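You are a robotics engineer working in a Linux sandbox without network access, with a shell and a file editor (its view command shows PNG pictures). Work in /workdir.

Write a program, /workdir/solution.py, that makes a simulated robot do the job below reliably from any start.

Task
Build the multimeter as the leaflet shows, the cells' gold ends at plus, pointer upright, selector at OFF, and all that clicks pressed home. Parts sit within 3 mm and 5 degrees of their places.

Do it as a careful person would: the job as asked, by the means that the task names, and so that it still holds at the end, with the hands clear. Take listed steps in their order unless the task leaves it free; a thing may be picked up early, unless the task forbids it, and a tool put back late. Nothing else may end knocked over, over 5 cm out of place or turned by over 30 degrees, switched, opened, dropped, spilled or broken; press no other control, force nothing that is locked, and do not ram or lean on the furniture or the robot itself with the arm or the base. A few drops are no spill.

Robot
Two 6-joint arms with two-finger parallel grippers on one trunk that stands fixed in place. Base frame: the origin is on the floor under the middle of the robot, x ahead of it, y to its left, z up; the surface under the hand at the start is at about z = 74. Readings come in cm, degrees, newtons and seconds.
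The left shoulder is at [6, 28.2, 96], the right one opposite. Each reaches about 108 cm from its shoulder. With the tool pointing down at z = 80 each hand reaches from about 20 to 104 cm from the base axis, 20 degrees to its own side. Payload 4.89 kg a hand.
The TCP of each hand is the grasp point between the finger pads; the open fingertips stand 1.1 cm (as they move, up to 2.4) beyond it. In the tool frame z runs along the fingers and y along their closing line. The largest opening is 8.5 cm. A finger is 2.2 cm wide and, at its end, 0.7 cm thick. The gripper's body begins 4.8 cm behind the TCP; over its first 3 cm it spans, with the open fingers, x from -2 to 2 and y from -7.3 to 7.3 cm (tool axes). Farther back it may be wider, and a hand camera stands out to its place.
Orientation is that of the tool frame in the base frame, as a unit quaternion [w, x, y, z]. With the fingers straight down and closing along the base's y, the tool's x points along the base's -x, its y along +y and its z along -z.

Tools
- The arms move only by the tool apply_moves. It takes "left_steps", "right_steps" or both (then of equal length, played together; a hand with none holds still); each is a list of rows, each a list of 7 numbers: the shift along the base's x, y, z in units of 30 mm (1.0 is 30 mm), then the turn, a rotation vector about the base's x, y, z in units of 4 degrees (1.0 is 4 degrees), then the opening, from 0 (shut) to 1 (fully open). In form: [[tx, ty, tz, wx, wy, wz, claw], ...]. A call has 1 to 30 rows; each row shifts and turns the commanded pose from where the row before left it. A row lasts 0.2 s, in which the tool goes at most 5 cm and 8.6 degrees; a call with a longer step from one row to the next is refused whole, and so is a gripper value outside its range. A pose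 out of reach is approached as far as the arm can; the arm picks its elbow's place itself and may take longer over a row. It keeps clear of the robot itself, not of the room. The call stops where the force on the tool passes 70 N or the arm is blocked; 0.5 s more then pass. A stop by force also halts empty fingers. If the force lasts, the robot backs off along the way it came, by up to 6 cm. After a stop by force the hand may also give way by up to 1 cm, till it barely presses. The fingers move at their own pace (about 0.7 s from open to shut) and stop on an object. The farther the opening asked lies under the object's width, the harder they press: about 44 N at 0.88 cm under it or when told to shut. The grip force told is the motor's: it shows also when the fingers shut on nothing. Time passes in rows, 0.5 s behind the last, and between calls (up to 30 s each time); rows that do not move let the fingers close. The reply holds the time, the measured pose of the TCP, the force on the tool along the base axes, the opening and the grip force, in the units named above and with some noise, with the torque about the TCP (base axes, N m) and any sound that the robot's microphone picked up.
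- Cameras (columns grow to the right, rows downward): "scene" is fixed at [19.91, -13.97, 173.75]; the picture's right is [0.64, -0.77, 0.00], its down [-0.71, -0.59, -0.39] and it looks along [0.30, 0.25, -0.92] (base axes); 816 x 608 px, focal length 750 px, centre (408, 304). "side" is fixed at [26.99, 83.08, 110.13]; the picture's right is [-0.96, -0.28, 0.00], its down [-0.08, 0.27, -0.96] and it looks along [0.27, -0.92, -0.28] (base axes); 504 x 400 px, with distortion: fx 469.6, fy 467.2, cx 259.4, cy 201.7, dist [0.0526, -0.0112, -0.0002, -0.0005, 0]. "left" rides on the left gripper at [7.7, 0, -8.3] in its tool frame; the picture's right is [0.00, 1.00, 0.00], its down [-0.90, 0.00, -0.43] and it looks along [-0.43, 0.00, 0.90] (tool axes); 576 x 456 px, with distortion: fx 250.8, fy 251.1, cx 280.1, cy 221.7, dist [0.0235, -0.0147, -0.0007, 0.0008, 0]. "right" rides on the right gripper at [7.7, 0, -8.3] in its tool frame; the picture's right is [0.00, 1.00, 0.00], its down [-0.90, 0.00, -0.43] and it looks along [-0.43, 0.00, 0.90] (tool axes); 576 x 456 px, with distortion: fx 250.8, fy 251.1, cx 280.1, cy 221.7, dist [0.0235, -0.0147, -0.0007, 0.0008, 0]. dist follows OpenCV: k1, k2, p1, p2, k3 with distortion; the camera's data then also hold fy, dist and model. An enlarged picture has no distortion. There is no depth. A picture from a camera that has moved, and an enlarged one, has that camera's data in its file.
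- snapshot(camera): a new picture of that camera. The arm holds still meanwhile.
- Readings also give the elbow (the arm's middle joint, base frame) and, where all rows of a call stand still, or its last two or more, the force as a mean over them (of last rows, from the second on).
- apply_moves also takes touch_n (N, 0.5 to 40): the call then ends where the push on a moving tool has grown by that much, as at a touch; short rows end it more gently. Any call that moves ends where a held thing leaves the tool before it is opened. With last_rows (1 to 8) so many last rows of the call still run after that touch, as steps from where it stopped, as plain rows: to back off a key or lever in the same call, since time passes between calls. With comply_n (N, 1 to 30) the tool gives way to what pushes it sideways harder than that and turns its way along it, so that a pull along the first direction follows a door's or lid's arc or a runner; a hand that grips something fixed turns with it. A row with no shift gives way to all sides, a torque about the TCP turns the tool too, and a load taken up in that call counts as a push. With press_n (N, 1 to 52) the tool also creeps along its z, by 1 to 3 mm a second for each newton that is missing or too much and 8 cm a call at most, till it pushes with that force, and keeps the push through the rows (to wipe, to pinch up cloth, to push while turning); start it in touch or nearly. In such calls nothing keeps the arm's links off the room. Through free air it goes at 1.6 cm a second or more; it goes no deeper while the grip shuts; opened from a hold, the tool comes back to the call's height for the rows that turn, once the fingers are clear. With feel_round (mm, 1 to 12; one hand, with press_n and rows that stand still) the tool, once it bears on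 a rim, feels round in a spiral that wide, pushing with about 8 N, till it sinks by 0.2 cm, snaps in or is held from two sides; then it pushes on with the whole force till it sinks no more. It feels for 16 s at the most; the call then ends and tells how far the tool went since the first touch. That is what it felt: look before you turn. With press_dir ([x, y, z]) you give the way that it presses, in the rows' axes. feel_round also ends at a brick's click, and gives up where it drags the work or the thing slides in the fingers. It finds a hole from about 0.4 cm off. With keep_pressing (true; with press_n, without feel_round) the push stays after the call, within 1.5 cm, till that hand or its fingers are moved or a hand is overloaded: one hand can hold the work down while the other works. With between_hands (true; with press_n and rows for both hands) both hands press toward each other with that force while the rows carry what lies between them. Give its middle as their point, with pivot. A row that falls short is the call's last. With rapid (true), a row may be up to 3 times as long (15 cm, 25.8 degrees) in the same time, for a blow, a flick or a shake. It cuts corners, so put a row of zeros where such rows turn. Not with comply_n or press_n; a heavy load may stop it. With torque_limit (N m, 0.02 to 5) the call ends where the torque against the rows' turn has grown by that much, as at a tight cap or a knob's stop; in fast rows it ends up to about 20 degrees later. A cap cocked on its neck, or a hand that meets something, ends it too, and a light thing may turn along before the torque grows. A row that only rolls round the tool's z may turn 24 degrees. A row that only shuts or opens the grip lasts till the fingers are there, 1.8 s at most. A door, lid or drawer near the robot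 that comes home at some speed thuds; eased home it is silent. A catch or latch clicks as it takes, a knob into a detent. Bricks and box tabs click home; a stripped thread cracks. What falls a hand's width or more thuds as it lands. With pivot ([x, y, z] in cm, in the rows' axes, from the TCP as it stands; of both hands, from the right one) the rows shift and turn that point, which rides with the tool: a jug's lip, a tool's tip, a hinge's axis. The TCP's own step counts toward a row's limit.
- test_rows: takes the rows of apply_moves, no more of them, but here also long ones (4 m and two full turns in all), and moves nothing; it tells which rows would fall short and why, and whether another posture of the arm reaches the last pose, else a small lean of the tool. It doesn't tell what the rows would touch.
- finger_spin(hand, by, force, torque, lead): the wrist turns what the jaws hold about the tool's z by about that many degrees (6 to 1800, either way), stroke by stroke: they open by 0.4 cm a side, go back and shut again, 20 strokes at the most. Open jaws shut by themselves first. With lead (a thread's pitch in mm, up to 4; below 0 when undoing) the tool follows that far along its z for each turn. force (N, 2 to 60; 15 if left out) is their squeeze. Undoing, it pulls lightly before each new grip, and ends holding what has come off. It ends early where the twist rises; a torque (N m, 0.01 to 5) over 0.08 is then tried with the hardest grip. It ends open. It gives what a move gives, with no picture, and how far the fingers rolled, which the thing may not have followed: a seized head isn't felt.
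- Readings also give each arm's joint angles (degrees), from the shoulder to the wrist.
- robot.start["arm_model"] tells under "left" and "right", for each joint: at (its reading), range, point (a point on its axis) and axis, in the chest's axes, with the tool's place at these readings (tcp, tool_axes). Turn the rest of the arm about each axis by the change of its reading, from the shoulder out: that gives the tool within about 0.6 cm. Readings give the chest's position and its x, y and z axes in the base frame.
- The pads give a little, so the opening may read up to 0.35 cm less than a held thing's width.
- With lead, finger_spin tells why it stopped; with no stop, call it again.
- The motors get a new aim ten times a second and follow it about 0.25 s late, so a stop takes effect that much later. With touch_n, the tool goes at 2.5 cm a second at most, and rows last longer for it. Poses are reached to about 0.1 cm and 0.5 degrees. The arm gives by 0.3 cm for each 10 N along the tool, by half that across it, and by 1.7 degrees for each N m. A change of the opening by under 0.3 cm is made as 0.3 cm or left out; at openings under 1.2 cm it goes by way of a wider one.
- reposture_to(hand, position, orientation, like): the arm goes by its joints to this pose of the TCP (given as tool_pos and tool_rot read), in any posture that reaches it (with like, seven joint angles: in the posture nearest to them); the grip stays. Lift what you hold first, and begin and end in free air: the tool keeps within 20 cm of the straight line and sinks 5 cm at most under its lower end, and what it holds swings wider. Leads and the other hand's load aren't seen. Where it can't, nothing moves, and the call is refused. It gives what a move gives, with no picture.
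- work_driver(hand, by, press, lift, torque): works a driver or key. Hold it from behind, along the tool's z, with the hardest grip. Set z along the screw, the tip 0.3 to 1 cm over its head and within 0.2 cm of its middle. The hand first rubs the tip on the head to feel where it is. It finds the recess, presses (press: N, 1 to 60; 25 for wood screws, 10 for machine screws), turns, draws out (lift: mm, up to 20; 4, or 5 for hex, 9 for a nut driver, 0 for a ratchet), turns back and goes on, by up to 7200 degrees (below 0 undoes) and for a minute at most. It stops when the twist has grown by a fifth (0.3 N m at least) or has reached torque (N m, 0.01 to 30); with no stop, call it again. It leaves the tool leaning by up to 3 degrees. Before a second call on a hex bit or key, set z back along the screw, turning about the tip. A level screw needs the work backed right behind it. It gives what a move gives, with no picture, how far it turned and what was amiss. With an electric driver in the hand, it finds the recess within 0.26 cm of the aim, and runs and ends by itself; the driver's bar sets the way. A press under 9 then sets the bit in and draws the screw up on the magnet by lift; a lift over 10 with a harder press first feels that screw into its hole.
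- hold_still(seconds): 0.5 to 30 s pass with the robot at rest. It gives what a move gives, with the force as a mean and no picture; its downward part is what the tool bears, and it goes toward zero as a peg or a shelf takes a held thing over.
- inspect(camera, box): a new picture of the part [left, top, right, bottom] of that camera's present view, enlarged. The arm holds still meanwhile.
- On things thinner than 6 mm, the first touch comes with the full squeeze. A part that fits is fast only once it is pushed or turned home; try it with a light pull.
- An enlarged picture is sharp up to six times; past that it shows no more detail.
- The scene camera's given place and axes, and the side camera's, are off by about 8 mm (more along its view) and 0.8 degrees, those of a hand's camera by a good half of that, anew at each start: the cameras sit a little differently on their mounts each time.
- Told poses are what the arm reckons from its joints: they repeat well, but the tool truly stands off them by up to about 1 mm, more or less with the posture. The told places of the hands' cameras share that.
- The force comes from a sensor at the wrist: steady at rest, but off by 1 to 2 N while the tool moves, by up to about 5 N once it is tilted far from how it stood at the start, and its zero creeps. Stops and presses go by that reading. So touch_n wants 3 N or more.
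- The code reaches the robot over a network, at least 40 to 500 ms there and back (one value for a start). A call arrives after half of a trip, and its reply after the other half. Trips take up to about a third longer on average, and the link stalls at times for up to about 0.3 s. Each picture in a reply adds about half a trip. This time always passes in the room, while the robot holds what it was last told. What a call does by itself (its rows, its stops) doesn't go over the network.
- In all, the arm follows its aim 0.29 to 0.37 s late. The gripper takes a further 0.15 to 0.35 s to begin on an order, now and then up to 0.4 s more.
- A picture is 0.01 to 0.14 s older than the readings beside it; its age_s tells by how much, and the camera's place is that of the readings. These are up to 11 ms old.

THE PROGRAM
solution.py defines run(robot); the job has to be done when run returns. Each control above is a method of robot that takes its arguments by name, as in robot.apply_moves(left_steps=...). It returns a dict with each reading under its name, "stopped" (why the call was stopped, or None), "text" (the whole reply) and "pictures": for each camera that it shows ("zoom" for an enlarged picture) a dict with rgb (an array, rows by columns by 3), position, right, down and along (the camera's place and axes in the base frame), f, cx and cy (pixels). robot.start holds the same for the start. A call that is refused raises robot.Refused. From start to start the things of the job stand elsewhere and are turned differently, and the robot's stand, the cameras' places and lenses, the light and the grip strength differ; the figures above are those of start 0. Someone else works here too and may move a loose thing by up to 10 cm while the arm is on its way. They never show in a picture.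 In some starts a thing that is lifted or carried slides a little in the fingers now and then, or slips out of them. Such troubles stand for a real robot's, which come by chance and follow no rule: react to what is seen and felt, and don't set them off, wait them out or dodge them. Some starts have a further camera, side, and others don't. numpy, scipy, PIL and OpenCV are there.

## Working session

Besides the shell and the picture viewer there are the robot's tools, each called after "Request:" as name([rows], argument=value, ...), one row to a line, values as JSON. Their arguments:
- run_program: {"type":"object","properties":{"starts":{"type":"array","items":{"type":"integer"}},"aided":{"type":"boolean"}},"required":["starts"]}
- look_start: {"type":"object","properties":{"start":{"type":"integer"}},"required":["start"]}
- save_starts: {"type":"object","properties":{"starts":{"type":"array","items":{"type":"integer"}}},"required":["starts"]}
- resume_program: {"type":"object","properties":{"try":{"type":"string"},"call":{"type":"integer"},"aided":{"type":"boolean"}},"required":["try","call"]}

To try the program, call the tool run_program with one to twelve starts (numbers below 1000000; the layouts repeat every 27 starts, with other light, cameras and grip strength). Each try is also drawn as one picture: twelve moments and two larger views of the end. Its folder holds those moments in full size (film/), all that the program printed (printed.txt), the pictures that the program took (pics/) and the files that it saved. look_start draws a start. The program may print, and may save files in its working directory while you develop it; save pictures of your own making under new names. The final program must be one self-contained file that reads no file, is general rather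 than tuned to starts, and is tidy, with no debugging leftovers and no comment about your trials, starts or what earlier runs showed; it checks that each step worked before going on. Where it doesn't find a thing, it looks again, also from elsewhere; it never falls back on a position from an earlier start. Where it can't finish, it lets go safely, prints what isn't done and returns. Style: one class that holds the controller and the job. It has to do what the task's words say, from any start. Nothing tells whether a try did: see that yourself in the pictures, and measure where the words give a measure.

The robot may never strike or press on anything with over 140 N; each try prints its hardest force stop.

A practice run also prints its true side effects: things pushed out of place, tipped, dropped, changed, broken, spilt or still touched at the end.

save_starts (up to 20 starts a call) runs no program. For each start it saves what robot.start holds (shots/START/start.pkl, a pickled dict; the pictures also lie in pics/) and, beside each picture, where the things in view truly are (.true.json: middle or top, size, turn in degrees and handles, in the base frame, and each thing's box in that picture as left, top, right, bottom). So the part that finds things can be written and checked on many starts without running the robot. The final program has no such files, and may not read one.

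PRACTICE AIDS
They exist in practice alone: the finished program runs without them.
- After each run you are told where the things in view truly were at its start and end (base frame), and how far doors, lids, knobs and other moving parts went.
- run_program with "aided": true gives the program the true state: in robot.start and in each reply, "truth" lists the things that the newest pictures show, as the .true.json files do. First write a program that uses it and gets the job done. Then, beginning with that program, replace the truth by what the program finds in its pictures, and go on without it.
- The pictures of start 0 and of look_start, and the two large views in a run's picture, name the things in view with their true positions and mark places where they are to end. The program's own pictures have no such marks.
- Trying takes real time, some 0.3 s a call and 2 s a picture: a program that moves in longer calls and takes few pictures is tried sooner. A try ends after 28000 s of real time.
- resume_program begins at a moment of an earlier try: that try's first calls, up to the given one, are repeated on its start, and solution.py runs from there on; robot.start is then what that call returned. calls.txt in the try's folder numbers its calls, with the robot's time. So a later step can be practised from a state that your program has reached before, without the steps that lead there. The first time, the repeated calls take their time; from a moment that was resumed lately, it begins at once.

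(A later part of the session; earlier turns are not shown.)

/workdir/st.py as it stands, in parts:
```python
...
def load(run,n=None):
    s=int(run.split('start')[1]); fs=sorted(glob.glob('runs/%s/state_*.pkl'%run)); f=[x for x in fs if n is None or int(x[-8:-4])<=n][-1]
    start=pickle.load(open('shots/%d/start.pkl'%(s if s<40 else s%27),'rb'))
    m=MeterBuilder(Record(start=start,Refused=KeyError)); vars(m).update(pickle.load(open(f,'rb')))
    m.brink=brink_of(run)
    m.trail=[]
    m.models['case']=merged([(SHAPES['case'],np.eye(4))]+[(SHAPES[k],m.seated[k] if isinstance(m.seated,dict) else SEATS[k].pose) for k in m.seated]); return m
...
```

View /workdir/v/b.png

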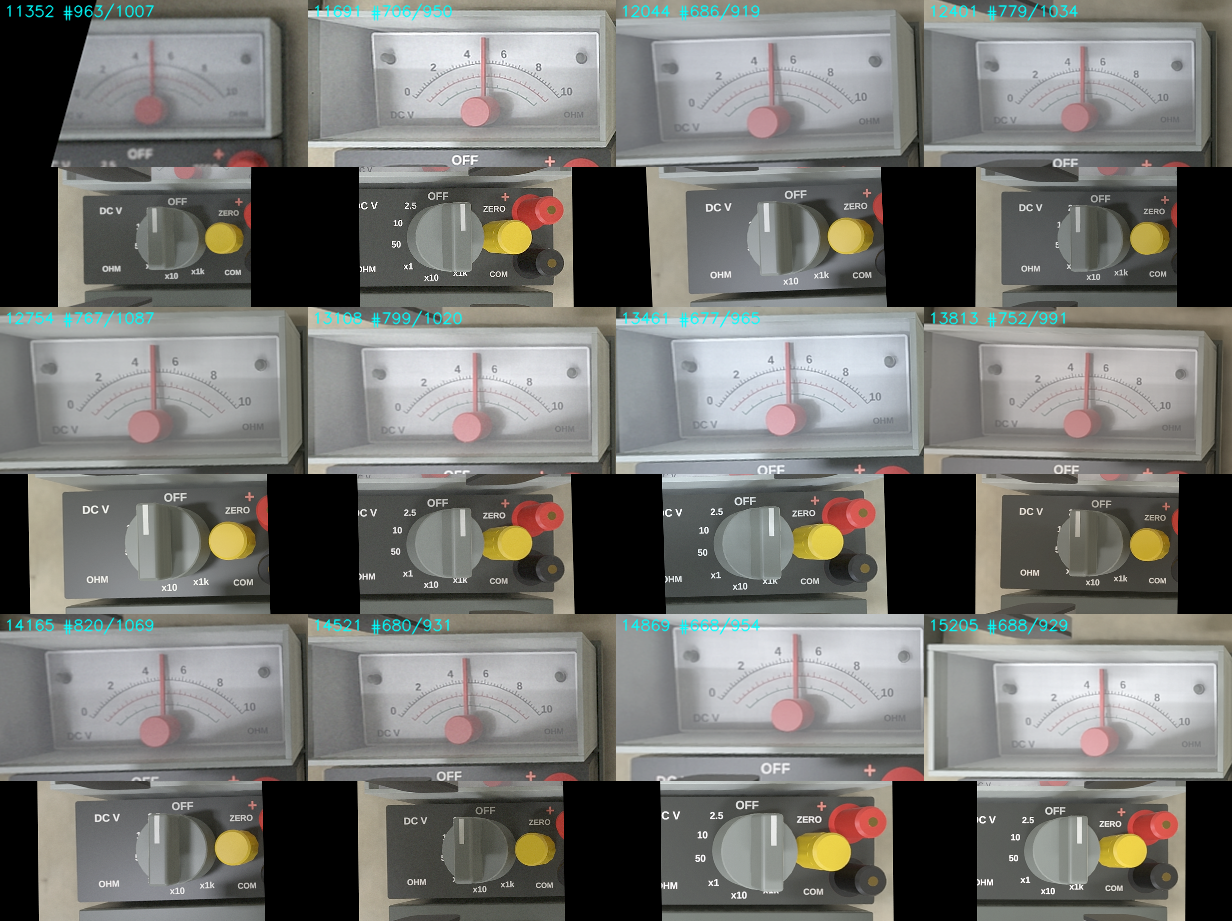

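```bash
cd /workdir && export OMP_NUM_THREADS=1; cat > t45.py <<'E'
import cv2,glob,os,numpy as np,json
def pics(s):
    d='runs/052_start%d'%s; fs=sorted(glob.glob(d+'/pics/*_zoom.png'),key=lambda f:int(os.path.basename(f).split('_')[0]))
    ns=[int(l.split()[0]) for l in open(d+'/calls.txt') if 'inspect' in l]; assert len(ns)==len(fs); return ns,fs
def tile(f,t,size=(216,171)):
    im=cv2.resize(cv2.imread(f),size,interpolation=cv2.INTER_AREA); im=(255*(im/255)**.8).astype('u1'); cv2.putText(im,t,(3,13),0,.45,(255,255,0),1,cv2.LINE_AA); return im
out=[]
for s,n in ((11352,130),(11691,179),(12401,92),(12401,158),(12401,254),(12754,192),(12754,630),(12754,811),(12754,974),(13108,198),(13813,614),(12044,148)):
    ns,fs=pics(s); k=ns.index(n); out+=[tile(fs[j],'%d #%d'%(s,ns[j])) for j in (k-1,k,k+1,k+2)]
cv2.imwrite('v/a.png',np.vstack([np.hstack(out[i:i+8]) for i in range(0,len(out),8)]))
out=[]
for s in (12754,13108,13461):
    ns,fs=pics(s); J=[json.load(open(f[:-3]+'json')) for f in fs]
    # the second picture of each two-hand look that ends a step
    last=[k for k in range(20,len(ns)-1) if ns[k]==ns[k-1]+1 and ns[k+1]-ns[k]>1 and not (k+2<len(ns) and ns[k+2]==ns[k+1]+1)]
    print(s,len(last)); out+=[tile(fs[k-j],'%d #%d'%(s,ns[k-j]),(288,228)) for k,j in zip(last[7:11],(0,0,0,0))]+[tile(fs[k-1],'%d #%d'%(s,ns[k-1]),(288,228)) for k in last[7:9]]
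cv2.imwrite('v/b.png',np.vstack([np.hstack(out[i:i+6]) for i in range(0,len(out),6)]))
E
python3 t45.py
```

```text
12754 19
13108 18
13461 17
```

View /workdir/v/a.png

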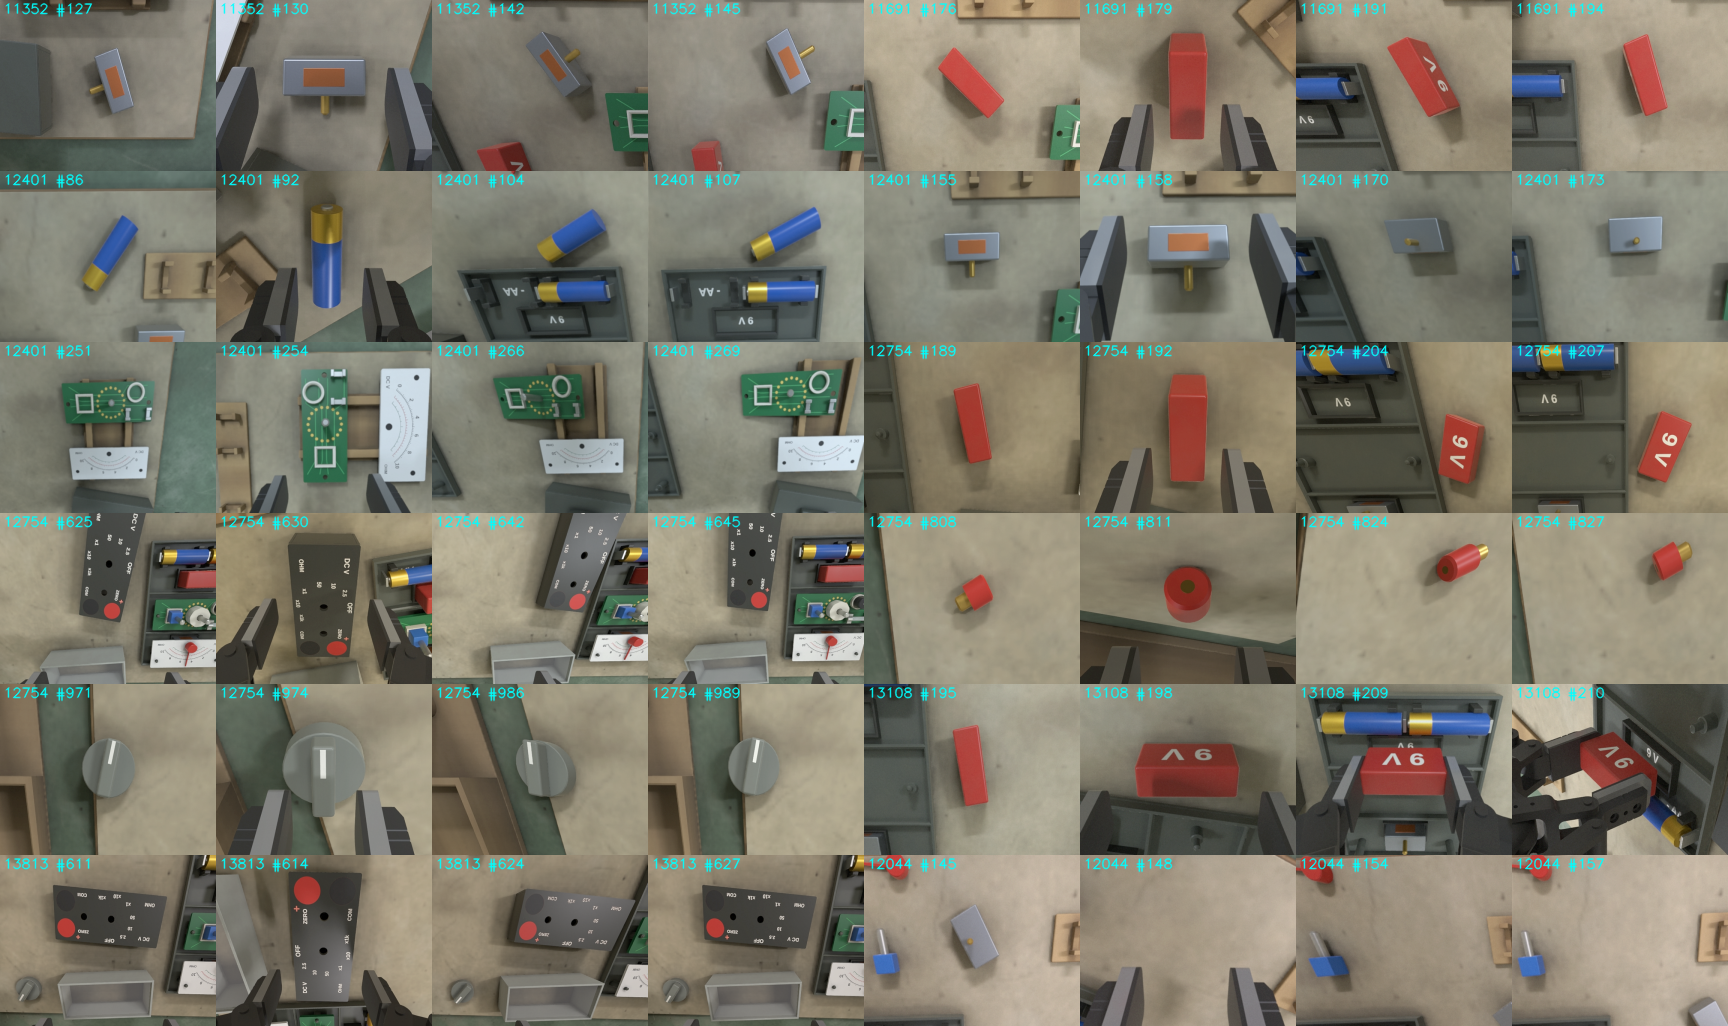

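View /workdir/v/b.png

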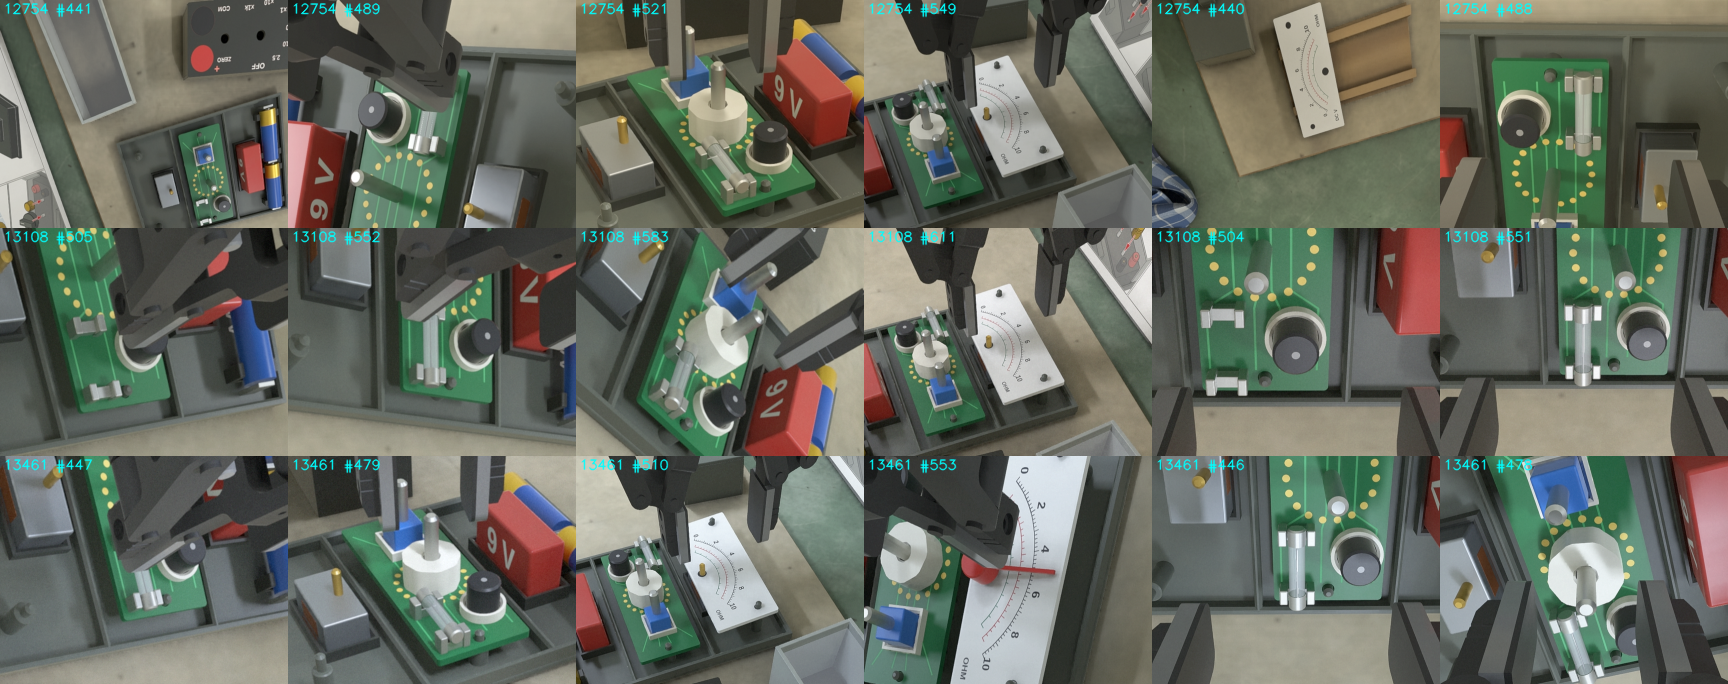

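```bash
cd /workdir && for r in $(ls runs | cut -d_ -f1 | sort -u); do ds=$(ls -d runs/${r}_*); d=$(echo $ds | cut -d' ' -f1); if [ $(wc -l < $d/solution.py) -gt 1000 ] && ! grep -q "development only" $d/solution.py; then echo "$r: $(echo $ds | wc -w) tries: $(echo $ds | sed 's/runs\/[0-9]*_start//g')"; for x in $ds; do [ -s $x/printed.txt ] && echo "   $x: $(head -c 110 $x/printed.txt)"; done; fi; done; cmp solution.py v/final_052.py && echo final in place
```

```text
030: 12 tries: 1084 1359 1642 1913 2161 2435 2706 295 2977 3251 552 813
   runs/030_start1642: Not done, because the part was not found: red_jack, black_jack, wheel, selector
   runs/030_start2435: Not done, because no free way for the left hand: fuse, rotor, scale, pointer, panel, window, cover, red_jack, 
035: 12 tries: 3537 3782 4058 4357 4657 4955 5253 5551 5849 6147 6445 6743
   runs/035_start4955: Not done, because no free way for the left hand: black_jack, wheel, selector
039: 12 tries: 10312 7041 7341 7640 7916 8230 8519 8814 9102 9405 9716 9991
052: 12 tries: 11352 11691 12044 12401 12754 13108 13461 13813 14165 14521 14869 15205
final in placebash: runs/007_start23/solution.py: No such file or directory
bash: [: -gt: unary operator expected
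```

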